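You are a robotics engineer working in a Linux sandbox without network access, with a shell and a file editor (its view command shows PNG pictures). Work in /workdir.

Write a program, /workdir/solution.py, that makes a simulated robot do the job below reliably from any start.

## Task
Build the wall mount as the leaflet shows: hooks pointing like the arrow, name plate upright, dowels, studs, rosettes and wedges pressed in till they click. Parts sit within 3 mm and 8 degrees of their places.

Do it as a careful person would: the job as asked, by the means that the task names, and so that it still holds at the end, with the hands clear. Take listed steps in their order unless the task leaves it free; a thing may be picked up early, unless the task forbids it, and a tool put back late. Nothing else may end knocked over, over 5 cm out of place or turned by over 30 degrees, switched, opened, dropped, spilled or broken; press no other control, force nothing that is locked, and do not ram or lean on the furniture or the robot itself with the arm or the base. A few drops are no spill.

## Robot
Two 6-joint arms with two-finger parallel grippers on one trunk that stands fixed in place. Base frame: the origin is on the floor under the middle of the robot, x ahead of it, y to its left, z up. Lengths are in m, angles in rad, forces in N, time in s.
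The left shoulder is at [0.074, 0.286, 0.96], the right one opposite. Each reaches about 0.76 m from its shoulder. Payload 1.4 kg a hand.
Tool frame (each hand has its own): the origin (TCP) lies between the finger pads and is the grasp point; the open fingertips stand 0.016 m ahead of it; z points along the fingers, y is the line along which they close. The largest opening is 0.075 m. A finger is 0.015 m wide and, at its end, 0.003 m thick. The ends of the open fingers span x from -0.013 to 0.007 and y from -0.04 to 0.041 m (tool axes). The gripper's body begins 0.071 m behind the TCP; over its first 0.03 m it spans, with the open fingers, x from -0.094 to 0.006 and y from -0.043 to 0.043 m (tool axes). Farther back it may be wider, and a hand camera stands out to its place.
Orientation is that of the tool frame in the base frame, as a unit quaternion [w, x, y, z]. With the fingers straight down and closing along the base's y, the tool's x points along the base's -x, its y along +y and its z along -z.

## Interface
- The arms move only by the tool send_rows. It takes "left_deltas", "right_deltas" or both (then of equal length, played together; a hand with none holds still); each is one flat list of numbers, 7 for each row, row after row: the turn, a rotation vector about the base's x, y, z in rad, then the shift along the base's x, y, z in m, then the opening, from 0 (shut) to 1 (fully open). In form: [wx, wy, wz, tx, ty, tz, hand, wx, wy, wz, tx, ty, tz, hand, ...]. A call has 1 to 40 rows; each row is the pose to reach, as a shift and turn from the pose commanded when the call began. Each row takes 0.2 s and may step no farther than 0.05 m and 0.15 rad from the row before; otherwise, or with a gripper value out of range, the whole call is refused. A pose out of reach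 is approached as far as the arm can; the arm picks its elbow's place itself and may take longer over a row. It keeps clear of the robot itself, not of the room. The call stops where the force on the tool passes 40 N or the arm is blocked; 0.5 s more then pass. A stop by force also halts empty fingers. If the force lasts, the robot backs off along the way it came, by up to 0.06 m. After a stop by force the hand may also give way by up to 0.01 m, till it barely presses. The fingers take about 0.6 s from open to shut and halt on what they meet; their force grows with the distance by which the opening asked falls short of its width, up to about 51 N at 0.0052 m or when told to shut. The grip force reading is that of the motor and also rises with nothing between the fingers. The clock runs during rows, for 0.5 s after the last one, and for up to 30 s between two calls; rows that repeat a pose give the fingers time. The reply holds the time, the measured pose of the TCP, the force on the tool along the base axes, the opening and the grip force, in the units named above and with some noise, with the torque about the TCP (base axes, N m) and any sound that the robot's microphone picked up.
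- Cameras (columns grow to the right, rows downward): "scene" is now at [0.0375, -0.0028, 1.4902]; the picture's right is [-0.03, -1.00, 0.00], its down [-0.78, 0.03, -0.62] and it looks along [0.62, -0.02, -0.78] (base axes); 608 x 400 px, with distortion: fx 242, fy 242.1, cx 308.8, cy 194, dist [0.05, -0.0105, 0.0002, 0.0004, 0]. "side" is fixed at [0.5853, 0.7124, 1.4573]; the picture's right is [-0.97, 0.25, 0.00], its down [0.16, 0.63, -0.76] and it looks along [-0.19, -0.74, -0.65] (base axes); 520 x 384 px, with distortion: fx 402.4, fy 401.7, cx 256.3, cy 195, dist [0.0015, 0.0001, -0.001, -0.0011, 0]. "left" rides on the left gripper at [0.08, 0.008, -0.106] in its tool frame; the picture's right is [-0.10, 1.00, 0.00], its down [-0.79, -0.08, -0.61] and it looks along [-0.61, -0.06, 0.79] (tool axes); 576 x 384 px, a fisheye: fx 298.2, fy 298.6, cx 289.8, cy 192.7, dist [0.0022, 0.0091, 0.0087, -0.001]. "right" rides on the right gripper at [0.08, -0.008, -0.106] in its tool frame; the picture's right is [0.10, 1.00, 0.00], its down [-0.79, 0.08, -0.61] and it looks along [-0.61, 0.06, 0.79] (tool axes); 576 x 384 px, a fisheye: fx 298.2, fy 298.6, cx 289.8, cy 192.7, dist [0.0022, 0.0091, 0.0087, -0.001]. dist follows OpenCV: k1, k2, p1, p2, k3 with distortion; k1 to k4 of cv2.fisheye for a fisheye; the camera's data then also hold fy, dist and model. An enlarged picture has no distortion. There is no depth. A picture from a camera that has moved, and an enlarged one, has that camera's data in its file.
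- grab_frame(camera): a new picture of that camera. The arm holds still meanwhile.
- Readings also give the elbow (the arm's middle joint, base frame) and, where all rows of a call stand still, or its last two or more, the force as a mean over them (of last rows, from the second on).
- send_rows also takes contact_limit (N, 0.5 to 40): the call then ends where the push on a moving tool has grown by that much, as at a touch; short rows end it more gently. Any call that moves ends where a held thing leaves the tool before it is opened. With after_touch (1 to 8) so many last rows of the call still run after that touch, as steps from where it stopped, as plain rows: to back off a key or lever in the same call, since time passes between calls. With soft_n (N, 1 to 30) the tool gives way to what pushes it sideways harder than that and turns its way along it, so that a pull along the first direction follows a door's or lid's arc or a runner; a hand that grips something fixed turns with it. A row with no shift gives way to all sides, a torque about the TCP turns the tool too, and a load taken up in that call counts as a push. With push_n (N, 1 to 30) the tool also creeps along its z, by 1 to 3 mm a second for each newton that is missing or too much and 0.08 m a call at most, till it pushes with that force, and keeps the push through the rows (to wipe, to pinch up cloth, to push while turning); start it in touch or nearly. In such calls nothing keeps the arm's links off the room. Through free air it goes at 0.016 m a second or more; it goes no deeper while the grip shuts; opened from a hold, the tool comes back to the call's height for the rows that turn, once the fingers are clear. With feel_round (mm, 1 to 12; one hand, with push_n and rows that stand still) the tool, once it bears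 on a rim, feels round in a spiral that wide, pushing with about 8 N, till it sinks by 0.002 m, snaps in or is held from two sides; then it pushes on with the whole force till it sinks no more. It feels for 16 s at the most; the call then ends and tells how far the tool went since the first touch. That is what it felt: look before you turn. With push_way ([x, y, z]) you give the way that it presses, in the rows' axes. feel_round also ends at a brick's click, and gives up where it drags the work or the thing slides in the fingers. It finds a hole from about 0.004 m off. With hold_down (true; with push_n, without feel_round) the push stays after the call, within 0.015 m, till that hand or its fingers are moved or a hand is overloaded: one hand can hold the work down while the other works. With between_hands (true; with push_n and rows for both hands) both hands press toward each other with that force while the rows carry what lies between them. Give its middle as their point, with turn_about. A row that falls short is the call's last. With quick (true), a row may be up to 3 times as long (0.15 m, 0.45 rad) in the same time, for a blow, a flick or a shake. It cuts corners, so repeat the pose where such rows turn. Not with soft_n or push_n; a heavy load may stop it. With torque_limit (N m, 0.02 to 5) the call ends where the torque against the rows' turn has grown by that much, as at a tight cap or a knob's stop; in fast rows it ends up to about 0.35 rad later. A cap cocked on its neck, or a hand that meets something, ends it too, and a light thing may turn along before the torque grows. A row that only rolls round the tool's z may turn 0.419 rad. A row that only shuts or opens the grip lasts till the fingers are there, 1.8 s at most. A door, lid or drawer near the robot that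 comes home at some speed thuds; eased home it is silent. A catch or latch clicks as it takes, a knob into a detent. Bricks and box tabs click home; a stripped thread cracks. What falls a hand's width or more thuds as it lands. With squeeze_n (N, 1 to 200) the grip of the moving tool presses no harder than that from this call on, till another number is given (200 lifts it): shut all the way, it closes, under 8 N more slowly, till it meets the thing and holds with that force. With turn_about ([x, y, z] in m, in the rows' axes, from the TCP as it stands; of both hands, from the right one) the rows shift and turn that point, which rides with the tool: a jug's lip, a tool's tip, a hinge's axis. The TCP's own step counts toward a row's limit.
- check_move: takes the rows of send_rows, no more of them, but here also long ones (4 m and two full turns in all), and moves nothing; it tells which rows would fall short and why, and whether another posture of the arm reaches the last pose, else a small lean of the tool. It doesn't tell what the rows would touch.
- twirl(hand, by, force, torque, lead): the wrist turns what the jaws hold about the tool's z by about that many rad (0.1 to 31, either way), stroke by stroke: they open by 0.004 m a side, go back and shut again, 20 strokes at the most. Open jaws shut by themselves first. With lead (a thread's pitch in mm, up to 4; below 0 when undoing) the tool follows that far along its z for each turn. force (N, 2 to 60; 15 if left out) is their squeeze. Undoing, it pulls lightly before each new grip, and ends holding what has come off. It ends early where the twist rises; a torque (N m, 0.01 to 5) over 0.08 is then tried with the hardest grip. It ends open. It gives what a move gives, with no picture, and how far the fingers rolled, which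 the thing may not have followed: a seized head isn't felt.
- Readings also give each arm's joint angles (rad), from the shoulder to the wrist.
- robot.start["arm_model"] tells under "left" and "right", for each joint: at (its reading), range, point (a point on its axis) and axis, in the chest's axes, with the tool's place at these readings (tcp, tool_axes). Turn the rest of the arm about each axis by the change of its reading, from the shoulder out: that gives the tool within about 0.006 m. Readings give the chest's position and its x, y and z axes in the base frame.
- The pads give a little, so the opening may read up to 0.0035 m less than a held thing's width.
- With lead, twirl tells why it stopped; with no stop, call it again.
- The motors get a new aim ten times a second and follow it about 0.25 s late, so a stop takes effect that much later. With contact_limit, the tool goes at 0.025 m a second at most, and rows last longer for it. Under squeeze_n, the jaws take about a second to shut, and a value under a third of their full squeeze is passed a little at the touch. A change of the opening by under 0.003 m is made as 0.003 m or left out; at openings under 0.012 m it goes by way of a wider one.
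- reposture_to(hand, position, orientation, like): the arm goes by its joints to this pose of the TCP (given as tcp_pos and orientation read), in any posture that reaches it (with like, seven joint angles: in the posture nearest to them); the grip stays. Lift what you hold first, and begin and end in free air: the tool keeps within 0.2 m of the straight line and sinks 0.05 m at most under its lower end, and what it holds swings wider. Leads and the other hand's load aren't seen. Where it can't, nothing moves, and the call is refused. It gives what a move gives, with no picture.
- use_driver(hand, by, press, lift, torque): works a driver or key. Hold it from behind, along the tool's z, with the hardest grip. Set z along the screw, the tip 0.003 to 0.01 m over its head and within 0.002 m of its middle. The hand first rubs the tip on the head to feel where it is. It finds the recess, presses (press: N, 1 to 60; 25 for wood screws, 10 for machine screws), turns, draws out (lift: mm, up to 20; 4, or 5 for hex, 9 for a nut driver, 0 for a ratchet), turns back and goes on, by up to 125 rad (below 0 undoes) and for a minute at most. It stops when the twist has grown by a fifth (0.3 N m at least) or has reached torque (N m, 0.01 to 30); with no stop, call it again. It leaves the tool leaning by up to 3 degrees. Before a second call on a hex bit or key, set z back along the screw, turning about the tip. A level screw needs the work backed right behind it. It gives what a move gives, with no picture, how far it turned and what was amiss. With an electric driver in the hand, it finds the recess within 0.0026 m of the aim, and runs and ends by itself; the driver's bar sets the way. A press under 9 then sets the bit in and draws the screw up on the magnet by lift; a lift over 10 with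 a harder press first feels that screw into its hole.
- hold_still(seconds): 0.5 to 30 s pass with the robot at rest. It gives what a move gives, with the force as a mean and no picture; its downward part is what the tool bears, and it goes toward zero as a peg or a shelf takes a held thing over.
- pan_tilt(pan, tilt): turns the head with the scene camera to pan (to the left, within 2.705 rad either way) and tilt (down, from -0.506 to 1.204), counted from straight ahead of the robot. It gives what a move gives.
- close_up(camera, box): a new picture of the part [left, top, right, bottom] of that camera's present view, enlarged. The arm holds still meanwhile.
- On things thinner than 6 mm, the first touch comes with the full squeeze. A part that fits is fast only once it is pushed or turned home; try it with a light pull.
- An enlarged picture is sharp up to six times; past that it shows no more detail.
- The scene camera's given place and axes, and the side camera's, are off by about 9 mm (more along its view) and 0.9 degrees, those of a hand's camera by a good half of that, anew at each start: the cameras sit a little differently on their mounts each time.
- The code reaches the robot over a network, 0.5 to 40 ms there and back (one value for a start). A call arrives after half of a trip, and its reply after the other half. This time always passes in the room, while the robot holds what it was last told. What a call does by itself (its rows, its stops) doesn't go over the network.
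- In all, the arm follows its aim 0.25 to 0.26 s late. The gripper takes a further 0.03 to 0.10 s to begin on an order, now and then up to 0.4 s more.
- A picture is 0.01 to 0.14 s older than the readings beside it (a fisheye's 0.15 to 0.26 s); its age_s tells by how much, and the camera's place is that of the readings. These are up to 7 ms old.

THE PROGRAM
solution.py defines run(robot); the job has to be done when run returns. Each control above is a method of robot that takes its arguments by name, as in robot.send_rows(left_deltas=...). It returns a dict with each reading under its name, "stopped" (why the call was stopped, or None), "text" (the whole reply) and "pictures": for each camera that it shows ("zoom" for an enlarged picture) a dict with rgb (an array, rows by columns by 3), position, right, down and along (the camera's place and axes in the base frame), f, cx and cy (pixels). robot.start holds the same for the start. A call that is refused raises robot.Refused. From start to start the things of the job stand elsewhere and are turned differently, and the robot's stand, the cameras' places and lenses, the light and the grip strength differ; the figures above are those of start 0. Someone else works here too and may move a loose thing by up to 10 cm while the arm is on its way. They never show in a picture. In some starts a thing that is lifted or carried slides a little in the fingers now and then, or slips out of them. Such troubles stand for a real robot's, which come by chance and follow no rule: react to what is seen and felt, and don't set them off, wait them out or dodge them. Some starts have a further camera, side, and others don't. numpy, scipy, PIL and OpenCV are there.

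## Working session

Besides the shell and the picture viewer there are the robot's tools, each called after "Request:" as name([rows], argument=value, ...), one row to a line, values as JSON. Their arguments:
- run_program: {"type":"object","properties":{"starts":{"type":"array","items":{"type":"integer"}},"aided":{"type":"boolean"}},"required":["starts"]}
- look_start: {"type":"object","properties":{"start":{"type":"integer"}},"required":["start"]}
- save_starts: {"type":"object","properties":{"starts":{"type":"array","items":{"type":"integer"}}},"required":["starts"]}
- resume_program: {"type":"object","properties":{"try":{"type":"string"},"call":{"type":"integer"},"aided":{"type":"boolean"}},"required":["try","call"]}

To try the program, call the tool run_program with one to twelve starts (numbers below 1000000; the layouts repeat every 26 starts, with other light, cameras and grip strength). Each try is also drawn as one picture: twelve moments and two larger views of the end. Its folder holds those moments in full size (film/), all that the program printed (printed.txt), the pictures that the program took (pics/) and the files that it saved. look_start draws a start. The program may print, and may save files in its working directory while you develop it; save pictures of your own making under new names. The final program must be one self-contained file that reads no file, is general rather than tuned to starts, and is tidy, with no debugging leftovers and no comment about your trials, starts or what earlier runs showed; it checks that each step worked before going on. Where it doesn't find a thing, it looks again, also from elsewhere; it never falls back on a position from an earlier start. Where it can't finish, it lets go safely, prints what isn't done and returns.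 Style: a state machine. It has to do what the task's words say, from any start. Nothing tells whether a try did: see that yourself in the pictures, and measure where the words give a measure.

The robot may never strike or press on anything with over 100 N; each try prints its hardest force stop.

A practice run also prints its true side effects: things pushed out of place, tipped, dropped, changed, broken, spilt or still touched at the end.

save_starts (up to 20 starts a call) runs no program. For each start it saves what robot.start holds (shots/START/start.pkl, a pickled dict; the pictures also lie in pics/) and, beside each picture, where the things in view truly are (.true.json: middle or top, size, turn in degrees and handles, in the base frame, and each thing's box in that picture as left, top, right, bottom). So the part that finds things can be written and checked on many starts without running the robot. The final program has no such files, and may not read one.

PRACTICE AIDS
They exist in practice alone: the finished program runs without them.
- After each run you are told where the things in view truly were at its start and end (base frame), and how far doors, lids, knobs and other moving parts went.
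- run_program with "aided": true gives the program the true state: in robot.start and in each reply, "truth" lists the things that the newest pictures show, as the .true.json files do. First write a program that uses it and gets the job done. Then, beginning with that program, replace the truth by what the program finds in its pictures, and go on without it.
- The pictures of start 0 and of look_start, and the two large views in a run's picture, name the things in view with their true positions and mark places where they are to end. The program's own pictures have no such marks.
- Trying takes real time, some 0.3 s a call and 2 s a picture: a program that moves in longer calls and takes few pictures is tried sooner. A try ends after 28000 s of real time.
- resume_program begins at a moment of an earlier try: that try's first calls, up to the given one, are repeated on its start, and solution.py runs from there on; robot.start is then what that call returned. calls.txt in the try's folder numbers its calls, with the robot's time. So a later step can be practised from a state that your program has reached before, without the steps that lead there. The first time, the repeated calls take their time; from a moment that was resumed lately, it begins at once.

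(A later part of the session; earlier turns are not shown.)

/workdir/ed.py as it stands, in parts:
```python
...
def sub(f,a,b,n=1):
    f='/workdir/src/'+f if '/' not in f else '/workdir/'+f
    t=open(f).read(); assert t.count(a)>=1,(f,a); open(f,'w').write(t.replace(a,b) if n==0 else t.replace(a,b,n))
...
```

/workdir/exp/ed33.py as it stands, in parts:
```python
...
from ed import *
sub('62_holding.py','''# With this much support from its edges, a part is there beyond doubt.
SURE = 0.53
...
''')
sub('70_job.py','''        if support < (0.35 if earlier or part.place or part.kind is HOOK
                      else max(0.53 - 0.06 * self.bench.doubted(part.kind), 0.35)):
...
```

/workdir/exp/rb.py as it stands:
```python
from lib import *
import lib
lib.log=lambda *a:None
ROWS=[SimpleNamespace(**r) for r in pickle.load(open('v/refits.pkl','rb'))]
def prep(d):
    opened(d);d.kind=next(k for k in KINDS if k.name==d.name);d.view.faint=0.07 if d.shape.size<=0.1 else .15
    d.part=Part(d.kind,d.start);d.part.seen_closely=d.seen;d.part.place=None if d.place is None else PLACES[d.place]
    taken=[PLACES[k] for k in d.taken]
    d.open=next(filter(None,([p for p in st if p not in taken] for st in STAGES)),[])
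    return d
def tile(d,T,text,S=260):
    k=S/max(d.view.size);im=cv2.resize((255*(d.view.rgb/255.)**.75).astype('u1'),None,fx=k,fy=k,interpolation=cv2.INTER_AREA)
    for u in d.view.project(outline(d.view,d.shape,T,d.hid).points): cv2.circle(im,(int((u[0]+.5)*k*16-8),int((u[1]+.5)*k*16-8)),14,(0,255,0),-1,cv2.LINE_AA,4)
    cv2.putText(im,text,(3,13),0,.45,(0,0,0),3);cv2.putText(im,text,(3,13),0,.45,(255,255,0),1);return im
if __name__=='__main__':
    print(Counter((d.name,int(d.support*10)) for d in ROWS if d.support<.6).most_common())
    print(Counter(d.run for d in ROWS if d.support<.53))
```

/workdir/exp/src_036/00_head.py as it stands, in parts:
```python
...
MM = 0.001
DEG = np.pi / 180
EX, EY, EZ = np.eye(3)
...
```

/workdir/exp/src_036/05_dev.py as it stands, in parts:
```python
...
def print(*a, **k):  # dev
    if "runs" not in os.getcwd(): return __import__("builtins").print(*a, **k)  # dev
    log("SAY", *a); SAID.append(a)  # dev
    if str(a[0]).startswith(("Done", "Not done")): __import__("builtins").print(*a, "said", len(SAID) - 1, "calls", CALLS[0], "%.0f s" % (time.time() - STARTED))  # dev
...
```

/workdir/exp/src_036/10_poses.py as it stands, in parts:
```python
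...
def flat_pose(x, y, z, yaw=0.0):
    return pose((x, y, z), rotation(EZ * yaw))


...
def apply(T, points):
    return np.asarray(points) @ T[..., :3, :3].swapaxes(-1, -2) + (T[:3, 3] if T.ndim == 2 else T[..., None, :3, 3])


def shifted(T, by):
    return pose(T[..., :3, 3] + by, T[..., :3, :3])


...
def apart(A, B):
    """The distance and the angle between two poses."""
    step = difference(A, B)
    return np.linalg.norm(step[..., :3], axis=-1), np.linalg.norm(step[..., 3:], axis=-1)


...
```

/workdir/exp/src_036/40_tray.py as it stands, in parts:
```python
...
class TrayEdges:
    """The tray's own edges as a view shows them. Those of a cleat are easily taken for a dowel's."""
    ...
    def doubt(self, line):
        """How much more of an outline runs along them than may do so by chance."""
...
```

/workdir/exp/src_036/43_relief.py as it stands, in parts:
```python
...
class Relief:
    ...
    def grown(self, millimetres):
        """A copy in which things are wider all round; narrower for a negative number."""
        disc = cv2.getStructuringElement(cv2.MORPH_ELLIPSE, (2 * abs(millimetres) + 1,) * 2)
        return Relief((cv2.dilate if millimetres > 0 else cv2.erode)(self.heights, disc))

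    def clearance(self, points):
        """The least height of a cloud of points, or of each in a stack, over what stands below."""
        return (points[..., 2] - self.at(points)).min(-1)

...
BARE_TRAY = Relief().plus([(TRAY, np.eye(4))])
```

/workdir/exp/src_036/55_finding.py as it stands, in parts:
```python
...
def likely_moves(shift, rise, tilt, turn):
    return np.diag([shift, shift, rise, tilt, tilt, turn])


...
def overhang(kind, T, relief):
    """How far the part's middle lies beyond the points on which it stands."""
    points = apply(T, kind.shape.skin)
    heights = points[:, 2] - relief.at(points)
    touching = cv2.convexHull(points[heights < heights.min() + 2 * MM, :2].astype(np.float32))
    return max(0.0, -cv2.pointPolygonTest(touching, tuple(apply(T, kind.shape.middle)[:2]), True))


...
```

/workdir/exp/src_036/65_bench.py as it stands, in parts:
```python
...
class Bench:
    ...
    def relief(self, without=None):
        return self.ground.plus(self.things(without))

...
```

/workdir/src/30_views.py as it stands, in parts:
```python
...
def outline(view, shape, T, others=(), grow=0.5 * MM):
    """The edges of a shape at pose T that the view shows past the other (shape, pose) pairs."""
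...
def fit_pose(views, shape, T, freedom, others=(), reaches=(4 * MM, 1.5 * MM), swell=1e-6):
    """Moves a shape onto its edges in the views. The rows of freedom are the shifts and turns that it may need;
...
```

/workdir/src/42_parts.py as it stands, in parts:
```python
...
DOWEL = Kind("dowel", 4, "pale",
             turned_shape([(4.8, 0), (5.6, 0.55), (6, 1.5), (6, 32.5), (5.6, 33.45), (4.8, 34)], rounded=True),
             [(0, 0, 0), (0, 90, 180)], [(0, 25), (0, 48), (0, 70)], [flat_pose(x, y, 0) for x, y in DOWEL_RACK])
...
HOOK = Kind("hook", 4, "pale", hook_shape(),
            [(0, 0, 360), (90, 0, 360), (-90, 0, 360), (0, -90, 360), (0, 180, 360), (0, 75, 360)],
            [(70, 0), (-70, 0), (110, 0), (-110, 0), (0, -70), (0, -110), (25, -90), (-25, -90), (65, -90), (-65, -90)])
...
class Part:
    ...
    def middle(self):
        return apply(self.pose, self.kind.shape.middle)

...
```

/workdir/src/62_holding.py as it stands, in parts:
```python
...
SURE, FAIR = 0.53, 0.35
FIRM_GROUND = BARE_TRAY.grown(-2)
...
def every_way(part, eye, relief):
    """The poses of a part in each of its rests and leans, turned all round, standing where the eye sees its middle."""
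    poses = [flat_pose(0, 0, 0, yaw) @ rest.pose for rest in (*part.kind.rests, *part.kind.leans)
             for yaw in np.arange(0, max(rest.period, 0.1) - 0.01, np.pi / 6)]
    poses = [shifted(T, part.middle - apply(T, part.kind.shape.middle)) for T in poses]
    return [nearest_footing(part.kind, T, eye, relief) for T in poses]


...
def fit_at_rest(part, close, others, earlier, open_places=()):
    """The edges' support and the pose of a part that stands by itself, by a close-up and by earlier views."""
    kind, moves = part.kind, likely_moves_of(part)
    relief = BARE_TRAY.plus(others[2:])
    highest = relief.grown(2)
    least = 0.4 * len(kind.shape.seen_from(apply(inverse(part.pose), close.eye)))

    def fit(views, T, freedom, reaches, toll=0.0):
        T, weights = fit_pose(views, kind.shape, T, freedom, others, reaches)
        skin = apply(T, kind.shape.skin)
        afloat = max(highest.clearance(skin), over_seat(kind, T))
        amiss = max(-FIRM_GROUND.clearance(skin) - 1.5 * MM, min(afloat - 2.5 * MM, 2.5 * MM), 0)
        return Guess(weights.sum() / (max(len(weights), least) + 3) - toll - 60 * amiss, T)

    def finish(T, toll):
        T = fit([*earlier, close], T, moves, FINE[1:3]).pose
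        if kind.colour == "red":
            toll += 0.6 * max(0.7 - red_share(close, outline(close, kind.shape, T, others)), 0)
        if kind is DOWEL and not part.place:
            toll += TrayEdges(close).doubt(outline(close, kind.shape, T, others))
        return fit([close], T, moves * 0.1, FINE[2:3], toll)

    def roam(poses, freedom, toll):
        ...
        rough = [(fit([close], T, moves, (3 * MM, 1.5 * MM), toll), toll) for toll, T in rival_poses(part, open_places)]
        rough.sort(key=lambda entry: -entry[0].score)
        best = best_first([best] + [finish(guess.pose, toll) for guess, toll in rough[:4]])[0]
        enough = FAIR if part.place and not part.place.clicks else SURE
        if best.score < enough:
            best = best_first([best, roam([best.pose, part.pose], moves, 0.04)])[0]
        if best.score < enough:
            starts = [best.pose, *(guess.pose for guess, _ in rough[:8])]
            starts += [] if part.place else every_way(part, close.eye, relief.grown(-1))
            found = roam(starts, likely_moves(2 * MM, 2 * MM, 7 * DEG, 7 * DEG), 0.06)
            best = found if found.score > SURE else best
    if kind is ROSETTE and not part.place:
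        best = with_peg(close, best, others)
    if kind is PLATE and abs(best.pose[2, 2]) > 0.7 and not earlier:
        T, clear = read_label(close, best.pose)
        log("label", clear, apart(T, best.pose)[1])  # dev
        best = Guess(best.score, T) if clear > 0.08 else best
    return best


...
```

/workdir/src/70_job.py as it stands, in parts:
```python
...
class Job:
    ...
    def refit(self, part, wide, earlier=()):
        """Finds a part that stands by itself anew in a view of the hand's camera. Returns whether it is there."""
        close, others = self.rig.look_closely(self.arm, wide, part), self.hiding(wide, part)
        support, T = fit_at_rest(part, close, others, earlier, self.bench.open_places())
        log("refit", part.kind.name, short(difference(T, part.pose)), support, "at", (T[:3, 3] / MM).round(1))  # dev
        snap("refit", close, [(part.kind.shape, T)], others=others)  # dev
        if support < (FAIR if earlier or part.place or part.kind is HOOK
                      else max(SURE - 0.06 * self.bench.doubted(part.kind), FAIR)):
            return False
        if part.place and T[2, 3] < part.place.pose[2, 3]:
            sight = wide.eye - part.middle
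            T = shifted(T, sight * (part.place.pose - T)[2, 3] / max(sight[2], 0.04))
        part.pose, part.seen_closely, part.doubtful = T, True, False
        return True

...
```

```bash
cd /workdir && timeout 500 ./py exp/mkbench.py 036 035 033 032 022 021 && cat > exp/rb8.py <<'E'
sys_path=__import__('sys').path.insert(0,'exp')
from rb import *
for d in ROWS:
    if d.place is None and d.seen and not d.second and d.name!='hook' and 0.3<d.support<0.53:
        far,turn=apart(d.start,d.T)
        print(d.run,d.call,d.name,d.state,'%.2f'%d.support,'%.1f mm %.1f deg'%(far/MM,turn/DEG),(d.T[:3,3]/MM).round(0))
E
timeout 400 ./py exp/rb8.py
```

```text
2760 289
021_start68 381 rosette CHECK 0.30 7.8 mm 1.3 deg [-46.  16.  23.]
021_start68 591 rosette CHECK 0.32 10.3 mm 0.8 deg [-114. -195.   -0.]
021_start68 619 rosette CHECK 0.39 3.4 mm 1.4 deg [-101.  210.   15.]
022_start92 433 rosette CHECK 0.35 8.3 mm 3.4 deg [-44.  -1.  35.]
032_start110 301 batten APPROACH 0.47 0.5 mm 1.0 deg [-21. 245.  14.]
033_start22 888 wedge APPROACH 0.44 0.2 mm 1.4 deg [ -75. -389.   21.]
033_start22 1159 wedge APPROACH 0.43 5.5 mm 4.7 deg [ -81. -363.   13.]
033_start22 1162 wedge APPROACH 0.40 3.3 mm 3.9 deg [ -82. -360.   13.]
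033_start22 1180 wedge APPROACH 0.47 14.4 mm 4.3 deg [ -75. -386.   33.]
033_start22 1209 wedge CHECK 0.42 0.2 mm 0.4 deg [-146.    0.   -0.]
035_start48 216 dowel APPROACH 0.37 2.5 mm 11.0 deg [-60. 171.  14.]
035_start48 219 dowel APPROACH 0.41 1.3 mm 4.7 deg [-61. 170.  13.]
035_start48 231 dowel APPROACH 0.49 9.8 mm 17.9 deg [-71. 167.  25.]
035_start48 234 dowel APPROACH 0.47 1.8 mm 8.7 deg [-71. 167.  23.]
035_start48 237 dowel APPROACH 0.51 1.1 mm 2.1 deg [-71. 167.  24.]
035_start48 253 dowel CHECK 0.51 3.0 mm 2.6 deg [-73. 167.  21.]
035_start48 259 dowel APPROACH 0.45 11.4 mm 11.1 deg [-66. 177.   9.]
035_start48 262 dowel APPROACH 0.52 12.5 mm 2.3 deg [-71. 165.  12.]
036_start267 180 dowel APPROACH 0.49 0.8 mm 0.6 deg [-122. -420.   -5.]
036_start267 211 dowel CHECK 0.38 5.8 mm 28.1 deg [-123. -437.  -11.]
036_start267 214 dowel APPROACH 0.39 12.9 mm 17.3 deg [-122. -424.  -10.]
036_start267 217 dowel APPROACH 0.44 2.0 mm 2.3 deg [-120. -423.   -9.]
036_start267 229 dowel APPROACH 0.40 2.2 mm 8.0 deg [-123. -426.  -10.]
036_start267 232 dowel APPROACH 0.44 3.2 mm 10.2 deg [-122. -423.   -7.]
036_start267 235 dowel APPROACH 0.41 2.2 mm 7.1 deg [-122. -423.   -9.]
036_start274 241 plate APPROACH 0.40 9.8 mm 1.9 deg [-225.  -91.   34.]
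```

```bash
cd /workdir && cat > exp/rb9.py <<'E'
sys_path=__import__('sys').path.insert(0,'exp')
from rb import *
from multiprocessing import Pool
cv2.setNumThreads(1)
def one(i):
    d=prep(SimpleNamespace(**ROWS[i].__dict__))
    t=time.time()
    s,T=fit_at_rest(d.part,d.view,d.hid,[],d.open)
    return '%s %d %s %.2f>%.2f at %s axis %s %.0fs'%(d.run,d.call,d.name,d.support,s,(apply(T,d.kind.shape.middle)/MM).round(0),T[:3,2].round(2),time.time()-t),tile(d,T,'%d %.2f'%(d.call,s))
I=[i for i,d in enumerate(ROWS) if d.run==sys.argv[1] and d.name==sys.argv[2] and int(sys.argv[3])<=d.call<=int(sys.argv[4]) and not d.second]
R=Pool(2).map(one,I,1)
print('\n'.join(r[0] for r in R))
ims=[cv2.copyMakeBorder(r[1],0,260-r[1].shape[0],0,260-r[1].shape[1],0) for r in R]
ims+=[ims[0]*0]*(-len(ims)%5)
cv2.imwrite('v/a.png',np.vstack([np.hstack(ims[k:k+5]) for k in range(0,len(ims),5)])[...,::-1])
E
python3 - <<'E'
import sys
sys.path.insert(0,'/workdir')
from ed import *
sub('62_holding.py',"            best = found if found.score > SURE else best\n","            best = found if found.score > SURE or found.score > best.score > FAIR else best\n")
E
python3 build.py && timeout 500 ./py exp/rb9.py 036_start267 dowel 170 270
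```

```text
036_start267 174 dowel 0.70>0.70 at [-128. -437.    3.] axis [0.08 1.   0.03] 4s
036_start267 177 dowel 0.76>0.76 at [-123. -437.   -5.] axis [ 0.1   0.99 -0.05] 4s
036_start267 180 dowel 0.49>0.52 at [-124. -436.   -2.] axis [-0.09 -1.   -0.  ] 3s
036_start267 183 dowel 0.41>0.40 at [-124. -432.    8.] axis [-0.09 -0.45  0.89] 3s
036_start267 192 dowel 0.28>0.28 at [-128. -429.    9.] axis [-0.64 -0.24  0.73] 3s
036_start267 195 dowel 0.40>0.48 at [-126. -441.    2.] axis [-0.    0.94  0.34] 3s
036_start267 211 dowel 0.38>0.38 at [-122. -442.    6.] axis [ 0.1  -0.33  0.94] 3s
036_start267 214 dowel 0.39>0.49 at [-125. -445.    5.] axis [-0.04  0.47  0.88] 4s
036_start267 217 dowel 0.44>0.44 at [-124. -432.    5.] axis [-0.2  -0.52  0.83] 3s
036_start267 229 dowel 0.40>0.40 at [-123. -436.    4.] axis [-0.05 -0.57  0.82] 3s
036_start267 232 dowel 0.44>0.44 at [-124. -435.    5.] axis [-0.1  -0.7   0.71] 3s
036_start267 235 dowel 0.41>0.47 at [-124. -438.    1.] axis [0.08 0.96 0.25] 3s
036_start267 253 dowel 0.72>0.72 at [ -95. -441.   -4.] axis [ 0.08  1.   -0.  ] 1s
036_start267 256 dowel 0.58>0.58 at [ -95. -440.   -4.] axis [-0.08 -1.   -0.01] 0s
```

View /workdir/v/a.png

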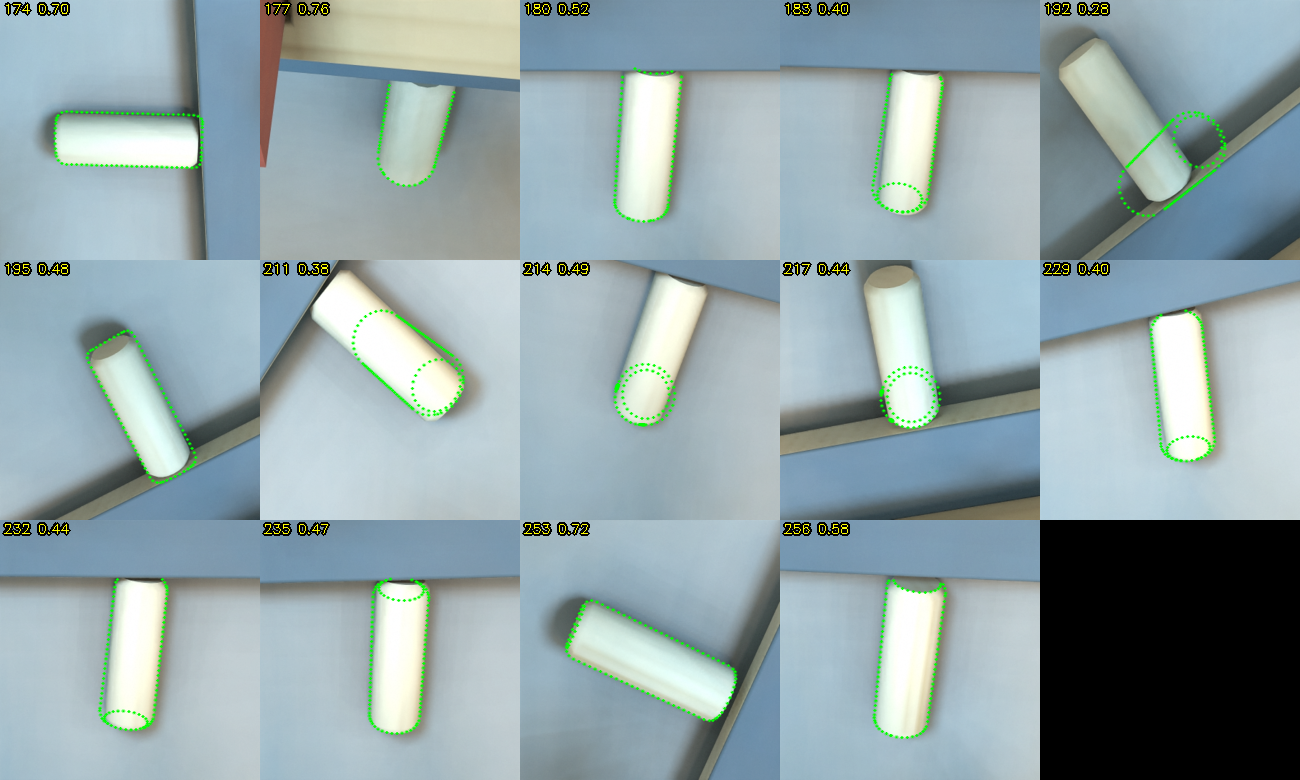

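```bash
cd /workdir && cat src/20_shapes.py | sed -n 1,191p | grep -n "def \|class " ; cat src/30_views.py | sed -n 95,224p; grep -n "class TrayEdges" -A32 src/55_finding.py; grep -n "def nearest_footing" -A16 src/*.py; grep -n "DOWEL = " -B3 -A8 src/42_parts.py
```

```text
3:class Solid:
6:    def __init__(self, corners):
13:    def skin(self, spacing):
25:    def covers(self, points, inset):
30:    def hides(self, eye, points, grow):
46:class Shape:
54:    def __init__(self, spacing, rounding=0.0):
62:    def corners(self):
66:    def middle(self):
70:    def size(self):
74:    def skin(self):
80:    def add_edge(self, a, b, first, second, smooth=False, bright=0):
86:    def add_circle(self, centre, radius, first, second, smooth=False, bright=0):
95:    def add_hole(self, x, y, z, diameter):
99:    def add_slot(self, corners, z):
103:    def add_rim(self, corners, z, bright=1):
109:    def add_prism(self, corners, low, high, T=np.eye(4), pieces=None, top_only=False, bright=0):
124:    def add_frame(self, outer, inner, height):
132:    def add_turned(self, profile, rounded=False):
146:    def hides(self, eye, points, grow):
152:    def seen_from(self, eye):
181:def rectangle(x, y, length, width):
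185:def box_corners(x, y, z):
189:def drum(x, y, radius, heights):
        rgb[inside > depth] = np.minimum(piece[inside > depth] * gain, 255)
        depth = np.maximum(depth, inside)
    return View({"rgb": rgb, "f": eye[2] / grain, "cx": (ys[1] - eye[1]) / grain + 0.5,
                 "cy": (xs[1] - eye[0]) / grain + 0.5, "position": eye, "right": -EY, "down": -EX, "along": -EZ})


def outline(view, shape, T, others=(), grow=0.5 * MM):
    """The edges of a shape at pose T that the view shows past the other (shape, pose) pairs."""
    seen = shape.seen_from(apply(inverse(T), view.eye))
    points, out = apply(T, seen[:, :3]), seen[:, 3:6] @ T[:3, :3].T
    keep = view.holds(view.project(points))
    for other, place in others:
        back = inverse(place)
        keep[keep] = ~other.hides(apply(back, view.eye), apply(back, points[keep]), grow)
    return Outline(points[keep], out[keep], seen[keep, 6] > 0, seen[keep, 7])


def share_shown(view, shape, T, others):
    """The share of a shape's edges that the view shows past the others."""
    return len(outline(view, shape, T, others).points) / len(shape.seen_from(apply(inverse(T), view.eye)))


class EdgeMatch:
    """For each point of an outline, the steps in the picture that lie across it within some pixels."""

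    def __init__(self, view, line, reach):
        self.view, self.line, self.reach = view, line, reach
        self.pixels = view.project(line.points)
        rays = unit(line.points - view.eye)
        along = unit(view.project(line.points + np.cross(rays, line.out) * 1e-4) - self.pixels)
        across = np.c_[-along[:, 1], along[:, 0]]
        outward = view.project(line.points + line.out * 1e-4) - self.pixels
        self.across = across * np.where((across * outward).sum(1) < 0, -1, 1)[:, None]
        stride = max(1, round(reach / 8))
        count = int(np.ceil(reach / stride)) + 2
        offsets = np.arange(-count, count + 1) * stride
        places = (self.pixels[:, None, None] + self.across[:, None, None] * offsets[:, None, None]
                  + along[:, None, None] * np.array([-1.0, 0, 1])[:, None] * stride)
        colours = sample(view.blurred(0.6 * stride), places).mean(2)
        slope = colours[:, 2:] - colours[:, :-2]
        size = np.linalg.norm(slope, axis=2)
        before, here, after = size[:, :-2], size[:, 1:-1], size[:, 2:]
        peak = (here > before) & (here >= after)
        peak &= line.bright[:, None] * slope[:, 1:-1, :2].sum(2) <= 0
        self.places = offsets[2:-2] + stride * np.where(
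            peak, 0.5 * (before - after) / np.minimum(before - 2 * here + after, -1e-6), 0)
        contrast = here / (np.linalg.norm(colours[:, 2:-2], axis=2) + 0.02)
        self.strength = np.where(peak, contrast ** 2 / (contrast ** 2 + view.faint ** 2), 0)

    def offsets(self, pixels):
        return ((pixels - self.pixels) * self.across).sum(1)

    def nearest(self, offsets, spread):
        """The best step for each point that now lies at these offsets, and how much it counts."""
        weight = self.strength / (1 + ((self.places - offsets[:, None]) / (spread * self.reach)) ** 2) ** 2
        rows, best = np.arange(len(weight)), weight.argmax(1)
        return self.places[rows, best], weight[rows, best]


def fit_edges(matches, locate, prior, spreads, start=None):
    """Finds the parameters for which locate(match, parameters) puts the outlines on their steps.

    prior holds the parameters' standard deviations; spreads are the tolerances of the rounds, as shares of
    the reach. Returns the parameters, their information and each point's support.
    """
    x = np.zeros(len(prior)) if start is None else start.copy()
    base = [m.offsets(locate(m, x)) for m in matches]
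    slopes = np.vstack([np.column_stack([(m.offsets(locate(m, x + step)) - b) / step.sum()
                                         for step in np.diag(prior * 0.01)]) for m, b in zip(matches, base)])
    reaches = np.concatenate([np.full(len(m.pixels), m.reach) for m in matches])
    for spread in spreads:
        offsets = [m.offsets(locate(m, x)) for m in matches]
        aims, weights = map(np.concatenate, zip(*[m.nearest(o, spread) for m, o in zip(matches, offsets)]))
        trust = weights / (spread * reaches) ** 2
        information = slopes.T @ (slopes * trust[:, None])
        pull = slopes.T @ (trust * (aims - np.concatenate(offsets)))
        x = x + np.linalg.solve(information + np.diag(prior ** -2.0), pull - x / prior ** 2)
    return x, information, weights


def locate_camera(views, shape, others=(), reaches=(8, 3), shift=0.02, turn=0.1):
    """Corrects the common pose of some views by a shape that stands at the origin."""
    start = views[0].pose
    prior = np.repeat([shift, turn], 3)
    x = np.zeros(6)
    for reach in reaches:
        lines = [outline(view, shape, np.eye(4), others, 1.5 * MM) for view in views]
        if min(len(line.points) for line in lines) < 8:
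            return np.zeros((6, 6)), np.zeros(1)
        matches = [EdgeMatch(view, line, reach) for view, line in zip(views, lines)]
        x, information, weights = fit_edges(
            matches, lambda m, step: m.view.project(m.line.points, nudged(start, step)), prior,
            np.geomspace(0.8, max(0.9 / reach, 0.25), 6), x)
        for view in views:
            view.pose = nudged(start, x)
    return information, weights


def fit_pose(views, shape, T, freedom, others=(), reaches=(4 * MM, 1.5 * MM), swell=1e-6):
    """Moves a shape onto its edges in the views. The rows of freedom are the shifts and turns that it may need;
    swell is how much larger or smaller it may seem all round. Returns the pose and the edges' support."""
    x, weights = np.zeros(len(freedom) + 1), np.zeros(1)
    pivot = apply(T, shape.middle)

    def locate(match, step):
        points = apply(nudged(T, step[1:] @ freedom, pivot) @ back, match.line.points)
        return match.view.project(points + match.line.out * match.line.contour[:, None] * step[0] * swell)

    for reach in reaches:
        now = nudged(T, x[1:] @ freedom, pivot)
        pixels = [max(2.0, reach * view.scale_at(pivot)) for view in views]
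        lines = [outline(view, shape, now, others) for view in views]
        matches = [EdgeMatch(view, line, p) for view, line, p in zip(views, lines, pixels) if len(line.points) >= 8]
        if not matches:
            return T, np.zeros(1)
        back = inverse(now)
        x, _, weights = fit_edges(matches, locate, np.ones(len(x)), np.geomspace(0.8, 0.35, 5), x)
    return nudged(T, x[1:] @ freedom, pivot), weights


def search(score, spread, rounds=8, count=150):
    """The parameters with the best score, by drawing samples and narrowing in on the best of them."""
    random = np.random.default_rng(0)
    mean, covariance = np.zeros(len(spread)), np.diag(spread ** 2)
    for _ in range(rounds):
        tries = random.multivariate_normal(mean, covariance, count, method="cholesky")
        scores = np.array([score(x) - 0.01 * ((x / spread) ** 2).sum() for x in tries])
        best = tries[np.argsort(-scores)[:count // 8]]
        mean, covariance = best.mean(0), 0.7 * np.cov(best.T) + 0.15 * covariance
    return mean, score(mean)
src/55_finding.py:240:def nearest_footing(kind, T, eye, relief):
src/55_finding.py-241-    return min([*footings(kind, T, eye, relief)] or [T], key=lambda U: apart(U, T)[0])
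src/55_finding.py-242-
src/55_finding.py-243-
src/55_finding.py-244-def overhang(kind, T, relief):
src/55_finding.py-245-    """How far the part's middle lies beyond the points on which it stands."""
src/55_finding.py-246-    points = apply(T, kind.shape.skin)
src/55_finding.py-247-    heights = points[:, 2] - relief.at(points)
src/55_finding.py-248-    touching = cv2.convexHull(points[heights < heights.min() + 2 * MM, :2].astype(np.float32))
src/55_finding.py-249-    return max(0.0, -cv2.pointPolygonTest(touching, tuple(apply(T, kind.shape.middle)[:2]), True))
src/55_finding.py-250-
src/55_finding.py-251-
src/55_finding.py-252-def looks_the_same(part, T):
src/55_finding.py-253-    far, turn = apart(alike(part.kind, T), part.pose)
src/55_finding.py-254-    return ((far < 5 * MM) & (turn < 20 * DEG)).any()
src/55_finding.py-255-
src/55_finding.py-256-
74-                                  for ways in (rests, [(*lean, 360) for lean in leans]))
75-
76-
77:DOWEL = Kind("dowel", 4, "pale",
78-             turned_shape([(4.8, 0), (5.6, 0.55), (6, 1.5), (6, 32.5), (5.6, 33.45), (4.8, 34)], rounded=True),
79-             [(0, 0, 0), (0, 90, 180)], [(0, 25), (0, 48), (0, 70)], [flat_pose(x, y, 0) for x, y in DOWEL_RACK])
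80-BATTEN = Kind("batten", 2, "walnut", batten_shape(), [(0, 0, 180), (90, 0, 180), (25, 0, 360)],
81-              [(0, 8), (15, 8), (-15, 8)])
82-PLATE = Kind("plate", 1, "slate", plate_shape(),
83-             [(0, 0, 180), (0, 90, 360), (0, 25, 360), (90, 0, 360), (-90, 0, 360)], [(12, 0), (0, 48)])
84-STUD = Kind("stud", 2, "brass", turned_shape([(2, 0), (3, 1.25), (3, 19)], [(7, 19), (7, 27), (4, 30)]),
85-            [(0, 0, 0), (0, 180, 0), (0, 80, 360)], [(0, 30), (0, 55), (0, 110), (0, 135)],
```

```bash
cd /workdir && sed -n 205,346p src/55_finding.py; grep -n "class TrayEdges" -A30 src/*.py | cut -d- -f3- | head -40; sed -n 130,180p src/20_shapes.py; cat src/43_relief.py | sed -n 1,61p
```

```text
def read_label(view, T):
    """The name plate's pose, turned as its label shows or face down if there is none; and how clearly that is told."""
    if FAKE[0]: return (T if T[2, 2] < 0 else T @ pose(EZ * 9 * MM, rotation(EY * np.pi))), 1.0  # dev
    letters = np.zeros((60, 400), np.uint8)
    cv2.putText(letters, LETTERS, (0, 50), cv2.FONT_HERSHEY_TRIPLEX, 2, 255, 4)
    x, y, wide, high = cv2.boundingRect(letters)
    letters = np.pad(cv2.resize(letters[y:y + high, x:x + wide], (148, 20), interpolation=cv2.INTER_AREA), 6)
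    letters = cv2.GaussianBlur(letters.astype(np.float32), (0, 0), 2)
    if T[2, 2] < 0:
        T = T @ pose(EZ * 9 * MM, rotation(EY * np.pi))
    spots = box_corners(np.arange(24, -25, -1) * MM / 4, np.arange(85, -86, -1) * MM / 4, [9 * MM])
    label = sample(view.blurred(0.5), view.project(apply(T, spots))).reshape(49, 171, 3)
    rim = sample(view.blurred(0.5), view.project(apply(T, box_corners((-0.009, 0.009), (-0.034, 0.034), [9 * MM]))))
    if np.percentile(label[..., 0], 80) < 2 * np.median(rim[:, 0]):
        return T @ pose(EZ * 9 * MM, rotation(EY * np.pi)), 1.0
    upright, turned = (cv2.matchTemplate(-label[::way, ::way, 1], letters, cv2.TM_CCOEFF_NORMED).max()
                       for way in (1, -1))
    return T @ flat_pose(0, 0, 0, 0 if upright > turned else np.pi), abs(upright - turned)


def likely_moves(shift, rise, tilt, turn):
    return np.diag([shift, shift, rise, tilt, tilt, turn])


def footings(kind, T, eye, relief):
    """The poses that look like T from the eye and in which the part stands on something."""
    ray = apply(T, kind.shape.middle) - eye
    lowest = apply(T, kind.shape.corners)[:, 2].min()
    poses = shifted(T, np.outer(np.arange(TABLE - MM, 40 * MM, 0.5 * MM) - lowest, ray / ray[2]))
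    miss = np.abs(relief.clearance(apply(poses, kind.shape.skin)))
    dips = (miss < 2 * MM) & (miss <= np.r_[miss[1:], 1]) & (miss < np.r_[1, miss[:-1]])
    return poses[dips][:3]


def nearest_footing(kind, T, eye, relief):
    return min([*footings(kind, T, eye, relief)] or [T], key=lambda U: apart(U, T)[0])


def overhang(kind, T, relief):
    """How far the part's middle lies beyond the points on which it stands."""
    points = apply(T, kind.shape.skin)
    heights = points[:, 2] - relief.at(points)
    touching = cv2.convexHull(points[heights < heights.min() + 2 * MM, :2].astype(np.float32))
    return max(0.0, -cv2.pointPolygonTest(touching, tuple(apply(T, kind.shape.middle)[:2]), True))


def looks_the_same(part, T):
    far, turn = apart(alike(part.kind, T), part.pose)
    return ((far < 5 * MM) & (turn < 20 * DEG)).any()


class Finder:
    """Finds and checks parts in a view straight down. The doubts are parts that a closer look did not bear out;
    the places are those in which a part may be found besides its seats."""

    def __init__(self, view, known, covers, doubts=(), earlier=None, places=()):
        self.view, self.doubts, self.places, self.evidence = view, doubts, places, Evidence(view, covers, earlier)
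        self.covers, self.tray_edges = [(TRAY, np.eye(4)), *covers], TrayEdges(view)
        self.parts = []
        for part in known:
            self.accept(part)

    def accept(self, part):
        self.parts.append(part)
        self.evidence.take_out(self.evidence.covered(part.kind.shape, part.pose), part.kind in (BATTEN, PLATE))

    def hiding(self, kind, T):
        """The things that may hide a part at this pose."""
        middle = apply(T, kind.shape.middle)
        return self.covers + shapes_of(part for part in self.parts if np.linalg.norm(part.middle - middle) < 0.2)

    def share_shown(self, kind, T):
        points = outline(self.view, kind.shape, T, self.hiding(kind, T)).points
        shown = sample(self.evidence.shown.astype(np.uint8), self.evidence.pixels(points)).sum()
        return shown / len(kind.shape.seen_from(apply(inverse(T), self.view.eye)))

    def confirm(self, part):
        """How well the view bears a part out where it was last seen; None if that spot is hidden."""
        if self.share_shown(part.kind, part.pose) < 0.45:
            return None
        return self.rate(part.kind, part.pose, self.evidence.layers(part.kind)).merit

    def unchanged(self, part):
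        """Whether the view shows the same as the earlier one where the part is."""
        return sample(self.evidence.changed, self.evidence.pixels(part.skin)).mean() < -0.2

    def rate(self, kind, T, layers, relief=None):
        """The part fitted to the picture from this pose on, with its merit; with a relief, it is stood on that."""
        others = self.hiding(kind, T)
        moves, doubt = likely_moves(0.5 * MM, 1e-5, 1 * DEG, 2 * DEG), 0.0
        if relief is not None:
            uneven = overhang(kind, T, relief) > 2 * MM or np.ptp(relief.at(apply(T, kind.shape.skin))) > 5 * MM
            moves = likely_moves(3 * MM, 1e-5, (8 if uneven and abs(T[2, 2]) < 0.99 else 0.3) * DEG, 8 * DEG)
        T, support = fit_pose([self.view], kind.shape, T, moves, others, (3 * MM, 1.5 * MM))
        if relief is not None:
            T = nearest_footing(kind, T, self.view.eye, relief)
            doubt = abs(relief.clearance(apply(T, kind.shape.skin))) * 30 + overhang(kind, T, relief) * 20
            doubt = min(doubt, 0.3) + (0.1 if T[2, 2] > 0.99 else 0.2)
        score = self.evidence.scores(layers, self.evidence.stencil(kind, T, others), np.zeros(1))[0, 0]
        doubt += 0.2 * sum(other.kind is kind and looks_the_same(other, T) for other in self.doubts)
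        if kind is DOWEL:
            doubt += 1.5 * self.tray_edges.doubt(outline(self.view, kind.shape, T, others))
        shown = min(1.0, 1.6 * self.share_shown(kind, T))
        return Part(kind, T, (score + support.mean()) * shown - 0.3 - doubt)

    def best_near(self, kind, rests, spot, layers, relief):
        level = np.median(BARE_TRAY.at(spot + box_corners(*[np.linspace(-0.02, 0.02, 5)] * 2, [0])))
        guesses = self.evidence.guesses(kind, rests, layers, spot, level)
        rated = [self.rate(kind, U, layers, relief) for score, T in guesses if score > max(0, guesses[0].score - 0.3)
                 for U in [*footings(kind, T, self.view.eye, relief)] or [T]]
        seats = [*kind.seats, *(place.pose for place in self.places if place.kind is kind)]
        rated += [self.rate(kind, T, layers) for T in seats if np.linalg.norm(T[:3, 3] - spot) < 0.05]
        best = max(rated, key=lambda part: part.merit, default=Part(kind, np.eye(4), -1))
        if kind is PLATE and abs(best.pose[2, 2]) > 0.7:
            best.pose = read_label(self.view, best.pose)[0]
        return best

    def find(self, kind, count, least, hints=()):
        """Takes up to so many further parts of a kind into self.parts; it looks at the hinted points in any case."""
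        relief, eye = BARE_TRAY.plus(shapes_of(self.parts)).grown(-1), self.view.eye
        hints = [eye + (hint - eye) * eye[2] / (eye[2] - hint[2]) for hint in hints]
        tried = []
        for _ in range(count):
            layers = self.evidence.layers(kind, new=True)
            for spot in hints + self.evidence.spots(kind, count + 6):
                if any(part.merit > 0.85 for _, part in tried):
                    break
                if all(np.linalg.norm(spot - other) > kind.shape.size / 5 for other, _ in tried):
                    tried.append((spot, self.best_near(kind, kind.rests, spot, layers, relief)))
            tried.sort(key=lambda entry: -entry[1].merit)
            found = [part for _, part in tried]
            if found and found[0].merit < 0.75:
                found += [self.best_near(kind, kind.leans, spot, layers, relief) for spot, _ in tried[:2]]
            best = max(found, key=lambda part: part.merit, default=None)
            log("   ", kind.name, [round(float(p.merit), 2) for p in found])  # dev
            if best is None or best.merit < least:
                return
            self.accept(best)
            hints = []
            tried = [(spot, part) for spot, part in tried
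                     if np.linalg.norm(part.middle - best.middle) > kind.shape.size]
src/40_tray.py:57:class TrayEdges:
    """The tray's own edges as a view shows them. Those of a cleat are easily taken for a dowel's."""

    def __init__(self, view):
        self.eye, line = view.eye, outline(view, TRAY_FROM_THE_SIDE, np.eye(4))
        self.rays = np.vstack([unit(line.points - self.eye), EZ, EZ, EZ])
        self.across = np.vstack([line.out, np.eye(3)])
        self.tree = cKDTree(self.rays)

    def doubt(self, line):
        """How much more of an outline runs along them than may do so by chance."""
        rays, depths = unit(line.points - self.eye), np.linalg.norm(line.points - self.eye, axis=1)
        nearest = self.tree.query(rays, 3)[1]
        gaps, across = (self.rays[nearest] - rays[:, None]) * depths[:, None, None], self.across[nearest]
        along = (np.linalg.norm(gaps, axis=2) < 2.6 * MM) & (np.abs((gaps * across).sum(2)) < 1.2 * MM)
        along &= np.abs((across * line.out[:, None]).sum(2)) > 0.9
        return max(along.any(1).sum() / (len(rays) + 1) - 0.25, 0)


def tray_likeness(view, others=()):
    """A function that tells for a camera pose how well wood and mat lie where the picture has them."""
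    spots = np.stack(np.meshgrid(np.arange(MAT[0] + 0.005, MAT[1], 0.008),
                                 np.arange(0.005 - MAT[2], MAT[2], 0.008), [0.5 * MM]), -1).reshape(-1, 3)
    spots = spots[view.holds(view.project(spots), 15)]
    for shape, T in others:
        spots = spots[~shape.hides(apply(inverse(T), view.eye), apply(inverse(T), spots), 6 * MM)]
    wood = TRAY.hides(view.eye, spots, 0)
    weights = np.where(wood, 1 / max(wood.sum(), 1), -1 / max((~wood).sum(), 1))
    red, _, blue = np.moveaxis(view.blurred(1.5) ** (1 / 2.2), 2, 0)
    warmth = cv2.GaussianBlur(np.tanh(((red - blue) / (red + blue + 0.08) + 0.12) * 8), (0, 0), 2)
    return lambda camera: sample(warmth, view.project(spots, camera)) @ weights
            self.solids.append(Solid([(x, y, z) for x, y in wall for z in (0, height)]))

    def add_turned(self, profile, rounded=False):
        """A convex turned piece about z, by (radius, z) from the foot up. If rounded, only its ends have creases."""
        profile = np.asarray(profile, float)
        steps = np.diff(profile, axis=0)
        normals = np.vstack([(0, -1), unit(np.c_[steps[:, 1], -steps[:, 0]]), (0, 1)])
        for (radius, z), below, above in zip(profile, normals, normals[1:]):
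            if radius > 0:
                self.add_circle(EZ * z, radius, above, below, smooth=rounded and profile[0, 1] < z < profile[-1, 1])
        for start, step, normal in zip(profile, steps, normals[1:]):
            count = max(1, round(np.linalg.norm(step) / self.spacing))
            places = start + (np.arange(count)[:, None] + 0.5) / count * step
            self.rings = np.vstack([self.rings, np.c_[places, np.tile(normal, (count, 1))]])
        self.solids.append(Solid(np.vstack([drum(0, 0, radius, [z]) for radius, z in profile])))

    def hides(self, eye, points, grow):
        hidden = np.zeros(len(points), bool)
        for solid in self.solids:
            hidden |= solid.hides(eye, points, grow)
        return hidden

    def seen_from(self, eye):
        """The edges and contours that face the eye: places, outward directions, contour flags, brightness hints."""
        points, along, first, second = (self.edges[:, k:k + 3] for k in (0, 3, 6, 9))
        rays = unit(eye - points)
        a, b = (first * rays).sum(1), (second * rays).sum(1)
        contour = a * b < 0
        shown = contour | ((self.edges[:, 12] == 0) & (a > 0) & (b > 0))
        shown &= np.abs((along * rays).sum(1)) < 0.95
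        out = unit(np.cross(along, rays))
        away = np.where((contour & (self.edges[:, 13] == 0))[:, None], first + second, second - first * 1e-3)
        away = np.where(self.edges[:, 13:] != 0, second - (second * rays).sum(1, keepdims=True) * rays, away)
        out *= np.where((out * away).sum(1) < 0, -1, 1)[:, None]
        if self.rounding:
            inward = (first + second) / (1 + (first * second).sum(1, keepdims=True))
            points = points + self.rounding * (np.where(contour[:, None], out, unit(inward)) - inward)
        found = [np.c_[points, out, contour, self.edges[:, 13]][shown]]
        radius, z, radial, axial = self.rings.T
        cosine = (radial * radius + axial * (z - eye[2])) / (radial * np.hypot(eye[0], eye[1]) + 1e-12)
        has = np.abs(cosine) < 1
        for side in (-1, 1):
            angle = np.arctan2(eye[1], eye[0]) + side * np.arccos(cosine[has])
            way = np.c_[np.cos(angle), np.sin(angle), np.zeros(len(angle))]
            found.append(np.c_[way * radius[has, None] + EZ * z[has, None],
                               way * radial[has, None] + EZ * axial[has, None],
                               np.ones(len(angle)), np.zeros(len(angle))])
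        found = np.vstack(found)
        return found[~self.hides(eye, found[:, :3], -0.15 * MM - self.rounding / 2)]


# ---------------------------------------------------------------- heights

class Relief:
    """How high things stand at each square millimetre of the work frame."""
    CORNER = np.array([-0.6, -0.8])

    def __init__(self, heights=None):
        self.heights = np.full((1000, 1600), TABLE, np.float32) if heights is None else heights

    def cells(self, points):
        return np.clip((points[..., :2] - self.CORNER) / MM + 0.5, 0, np.array(self.heights.shape) - 1).astype(np.int32)

    def at(self, points):
        row, column = ((points[..., k] * 1000 + (0.5 - float(self.CORNER[k]) * 1000)).astype(np.int32) for k in (0, 1))
        return self.heights.take(row * self.heights.shape[1] + column, mode="clip")

    def fill(self, corners, height, heights=None):
        hull = cv2.convexHull(np.ascontiguousarray(self.cells(corners)[:, ::-1]))
        cv2.fillConvexPoly(self.heights if heights is None else heights, hull, float(height))

    def plus(self, things):
        """A copy to which these (shape, pose) pairs are added."""
        heights = self.heights.copy()
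        for shape, T in things:
            cells = self.cells(apply(T, shape.corners))
            whole = tuple(slice(low, high + 1) for low, high in zip(cells.min(0), cells.max(0)))
            before = heights[whole].copy()
            for solid in shape.solids:
                cells = self.cells(apply(T, solid.corners))
                window = tuple(slice(low, high + 1) for low, high in zip(cells.min(0), cells.max(0)))
                spots = np.moveaxis(np.mgrid[window], 0, -1) * MM + self.CORNER - T[:2, 3]
                normals = solid.planes[:, :3] @ T[:3, :3].T
                slope = np.where(np.abs(normals[:, 2]) < 1e-6, 1e-6, normals[:, 2])
                cuts = T[2, 3] - (spots @ normals[:, :2].T + solid.planes[:, 3]) / slope
                top, bottom = cuts[..., slope > 0].min(-1), cuts[..., slope < 0].max(-1)
                heights[window] = np.maximum(heights[window], np.where(top >= bottom, top, TABLE))
            for mouth in shape.mouths if abs(T[2, 2]) > 0.95 else ():
                self.fill(apply(T, mouth), T[2, 3], heights)
            heights[whole] = np.maximum(heights[whole], before)
        return Relief(heights)

    def grown(self, millimetres):
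        """A copy in which things are wider all round; narrower for a negative number."""
        disc = cv2.getStructuringElement(cv2.MORPH_ELLIPSE, (2 * abs(millimetres) + 1,) * 2)
        return Relief((cv2.dilate if millimetres > 0 else cv2.erode)(self.heights, disc))

    def clearance(self, points):
        """The least height of a cloud of points, or of each in a stack, over what stands below."""
        return (points[..., 2] - self.at(points)).min(-1)

    def openness(self, eyes, points):
        """For each eye, the share that it sees of those points which lie above the relief."""
        points = points[points[:, 2] > self.at(points) + MM].astype(np.float32)
        rays = eyes[:, None].astype(np.float32) - points
        clear = np.ones(rays.shape[:2], bool)
        for share in np.geomspace(0.02, 0.9, 20).tolist():
            clear &= points[:, 2] + share * rays[..., 2] > self.at(points + share * rays)
        return clear.sum(1) / max(len(points), 1)


BARE_TRAY = Relief().plus([(TRAY, np.eye(4))])
```

```bash
cd /workdir && cat > exp/rb10.py <<'E'
sys_path=__import__('sys').path.insert(0,'exp')
from rb import *
cv2.setNumThreads(1)
I=[i for i,d in enumerate(ROWS) if d.run=='036_start267' and d.name=='dowel' and 170<=d.call<=240 and not d.second]
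T0=[d.T for d in ROWS if d.run=='036_start267' and d.call==180][0]
for i in I:
    d=prep(SimpleNamespace(**ROWS[i].__dict__))
    T,w=fit_pose([d.view],d.shape,T0,likely_moves(2*MM,.5*MM,1*DEG,5*DEG),d.hid,(4*MM,2*MM,1*MM,.5*MM))
    T,w=fit_pose([d.view],d.shape,T,likely_moves(2*MM,.5*MM,1*DEG,5*DEG)*.1,d.hid,(.5*MM,))
    line=outline(d.view,d.shape,T,d.hid)
    skin=apply(T,d.shape.skin)
    print(d.call,'mean %.2f n %d contour %.2f (%d) doubt %.2f'%(w.mean(),len(w),w[line.contour].mean() if len(w)==len(line.contour) else -1,line.contour.sum(),TrayEdges(d.view).doubt(line)),(apply(T,d.shape.middle)/MM).round(1),'firm %.1f'%(FIRM_GROUND.clearance(skin)/MM),'start middle',(d.part.middle/MM).round(0),'overhang %.1f'%(overhang(d.kind,d.T,BARE_TRAY.grown(2))/MM),'%.1f'%(overhang(d.kind,d.T,BARE_TRAY.grown(-1))/MM),d.view.faint)
E
timeout 400 ./py exp/rb10.py; grep -n "faint" src/*.py
```

```text
174 mean 0.87 n 80 contour 0.87 (80) doubt 0.00 [-124.3 -438.3   -4.2] firm 0.1 start middle [-131. -435.    6.] overhang 15.6 0.0 0.07
177 mean 0.84 n 57 contour 0.84 (57) doubt 0.00 [-123.3 -436.5   -4.7] firm -0.4 start middle [-128. -437.    3.] overhang 15.2 0.0 0.07
180 mean 0.53 n 70 contour 0.53 (70) doubt 0.00 [-123.9 -437.    -4.1] firm 0.2 start middle [-123. -437.   -4.] overhang 15.2 0.0 0.07
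183 mean 0.55 n 67 contour 0.55 (67) doubt 0.00 [-124.  -436.8   -4. ] firm 0.3 start middle [-123. -432.    6.] overhang 9.7 12.5 0.07
192 mean 0.73 n 94 contour 0.78 (84) doubt 0.00 [-123.8 -438.1   -4.3] firm 0.4 start middle [-131. -433.    6.] overhang 8.8 5.0 0.07
195 mean 0.67 n 103 contour 0.66 (85) doubt 0.00 [-123.6 -438.4   -4.6] firm 0.2 start middle [-127. -448.    6.] overhang 0.4 0.4 0.07
211 mean 0.70 n 79 contour 0.70 (79) doubt 0.00 [-123.1 -438.6   -4.4] firm -0.2 start middle [-127. -444.    5.] overhang 0.0 0.0 0.07
214 mean 0.56 n 70 contour 0.56 (70) doubt 0.00 [-123.9 -437.1   -4.7] firm -0.4 start middle [-123. -442.    7.] overhang 10.3 13.2 0.07
217 mean 0.74 n 103 contour 0.74 (84) doubt 0.00 [-123.7 -438.6   -4.4] firm 0.4 start middle [-125. -433.    4.] overhang 10.0 12.8 0.07
229 mean 0.45 n 80 contour 0.45 (72) doubt 0.00 [-124.  -438.4   -4.2] firm 0.2 start middle [-125. -437.    6.] overhang 13.6 4.1 0.07
232 mean 0.44 n 72 contour -1.00 (68) doubt 0.00 [-123.8 -437.8   -4.2] firm 0.1 start middle [-123. -436.    6.] overhang 12.8 5.2 0.07
235 mean 0.49 n 78 contour -1.00 (71) doubt 0.00 [-123.9 -438.3   -4.3] firm 0.1 start middle [-124. -435.    5.] overhang 13.6 6.0 0.07
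src/30_views.py:21:        self.faint = 0.15
src/30_views.py:142:        self.strength = np.where(peak, contrast ** 2 / (contrast ** 2 + view.faint ** 2), 0)
src/60_rig.py:145:        view.faint = 0.07
```

```bash
cd /workdir && cat exp/rb4.py && python3 - <<'E'
import sys
sys.path.insert(0,'/workdir')
from ed import *
sub('62_holding.py',"    highest = relief.grown(2)\n","    highest, lowest = relief.grown(2), relief.grown(-1)\n")
sub('62_holding.py',"""            toll += TrayEdges(close).doubt(outline(close, kind.shape, T, others))
""","""            toll += TrayEdges(close).doubt(outline(close, kind.shape, T, others))
            toll += min(20 * min(overhang(kind, T, ground) for ground in (highest, lowest)), 0.12)
""")
sub('62_holding.py',"every_way(part, close.eye, relief.grown(-1))","every_way(part, close.eye, lowest)")
sub('62_holding.py','''    """The poses of a part in each of its rests and leans, turned all round, standing where the eye sees its middle."""
    poses = [flat_pose(0, 0, 0, yaw) @ rest.pose for rest in (*part.kind.rests, *part.kind.leans)
             for yaw in np.arange(0, max(rest.period, 0.1) - 0.01, np.pi / 6)]
    poses = [shifted(T, part.middle - apply(T, part.kind.shape.middle)) for T in poses]
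''','''    """The poses of a part in each of its rests and leans, turned all round, standing where the eye sees its middle;
    a dowel also with an end there."""
    poses = [flat_pose(0, 0, 0, yaw) @ rest.pose for rest in (*part.kind.rests, *part.kind.leans)
             for yaw in np.arange(0, max(rest.period, 0.1) - 0.01, np.pi / 6)]
    poses = [shifted(T, part.middle - apply(T, part.kind.shape.middle + EZ * along * MM)) for T in poses
             for along in ((0, -6, 6, -12, 12) if part.kind is DOWEL and abs(T[2, 2]) < 0.1 else (0,))]
''')
sub('70_job.py','''        if support < (FAIR if earlier or part.place or part.kind is HOOK
''','''        steady = part.seen_closely and np.less(apart(T, part.pose), (1 * MM, 1.5 * DEG)).all()
        if support < (FAIR if earlier or steady or part.place or part.kind is HOOK
''')
E
python3 build.py && timeout 500 ./py exp/rb9.py 036_start267 dowel 170 270
```

```text
sys_path=__import__('sys').path.insert(0,'exp')
from rb import *
from multiprocessing import Pool
cv2.setNumThreads(1)
lo,hi=float(sys.argv[1]),float(sys.argv[2])
def one(i):
    d=prep(SimpleNamespace(**ROWS[i].__dict__));t=time.process_time()
    s,T=fit_at_rest(d.part,d.view,d.hid,[],d.open);t=time.process_time()-t
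    e=difference(alike(d.kind,T),d.T);e=e[np.linalg.norm(e[:,3:],axis=1).argmin()]
    return i,s,T,t,e,tile(d,T,'%s %d %s %.2f>%.2f'%(d.run.split('start')[1],d.call,d.name[:1],d.support,s),185)
I=[i for i,d in enumerate(ROWS) if lo<=d.support<hi and (d.support<.62 or i%4==0) and (len(sys.argv)<4 or d.name in sys.argv[3].split(','))]
R=Pool(2).map(one,I,1);pickle.dump([r[:5] for r in R],open('v/rb4.pkl','wb'))
print(len(R),'time mean %.1f max %.1f'%(np.mean([r[3] for r in R]),max(r[3] for r in R)))
ims=[r[5] for r in R if hi<.5 or np.linalg.norm(r[4][:3])>MM or np.linalg.norm(r[4][3:])>3*DEG]
print(len(ims))
for k in range(0,len(ims),49): show(ims[k:k+49],'v/b%d.png'%(k//49),7)
036_start267 174 dowel 0.70>0.70 at [-128. -437.    3.] axis [0.08 1.   0.03] 4s
036_start267 177 dowel 0.76>0.77 at [-123. -438.   -5.] axis [ 0.1   0.99 -0.03] 4s
036_start267 180 dowel 0.49>0.49 at [-124. -437.   -4.] axis [-0.09 -0.99  0.05] 4s
036_start267 183 dowel 0.41>0.34 at [-123. -433.    7.] axis [-0.06 -0.5   0.87] 4s
036_start267 192 dowel 0.28>0.18 at [-128. -429.    9.] axis [-0.64 -0.24  0.73] 3s
036_start267 195 dowel 0.40>0.64 at [-123. -438.   -5.] axis [0.09 1.   0.  ] 4s
036_start267 211 dowel 0.38>0.38 at [-122. -442.    6.] axis [ 0.1  -0.33  0.94] 4s
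036_start267 214 dowel 0.39>0.27 at [-125. -433.    4.] axis [-0.17 -0.5   0.85] 4s
036_start267 217 dowel 0.44>0.71 at [-124. -438.   -5.] axis [0.09 1.   0.  ] 4s
036_start267 229 dowel 0.40>0.32 at [-123. -436.    4.] axis [-0.01 -0.56  0.83] 3s
036_start267 232 dowel 0.44>0.33 at [-124. -435.    5.] axis [-0.1  -0.7   0.71] 4s
036_start267 235 dowel 0.41>0.29 at [-124. -436.    2.] axis [-0.09 -0.74  0.67] 4s
036_start267 253 dowel 0.72>0.72 at [ -95. -441.   -4.] axis [ 0.08  1.   -0.  ] 1s
036_start267 256 dowel 0.58>0.58 at [ -95. -440.   -4.] axis [-0.08 -1.   -0.01] 0s
```

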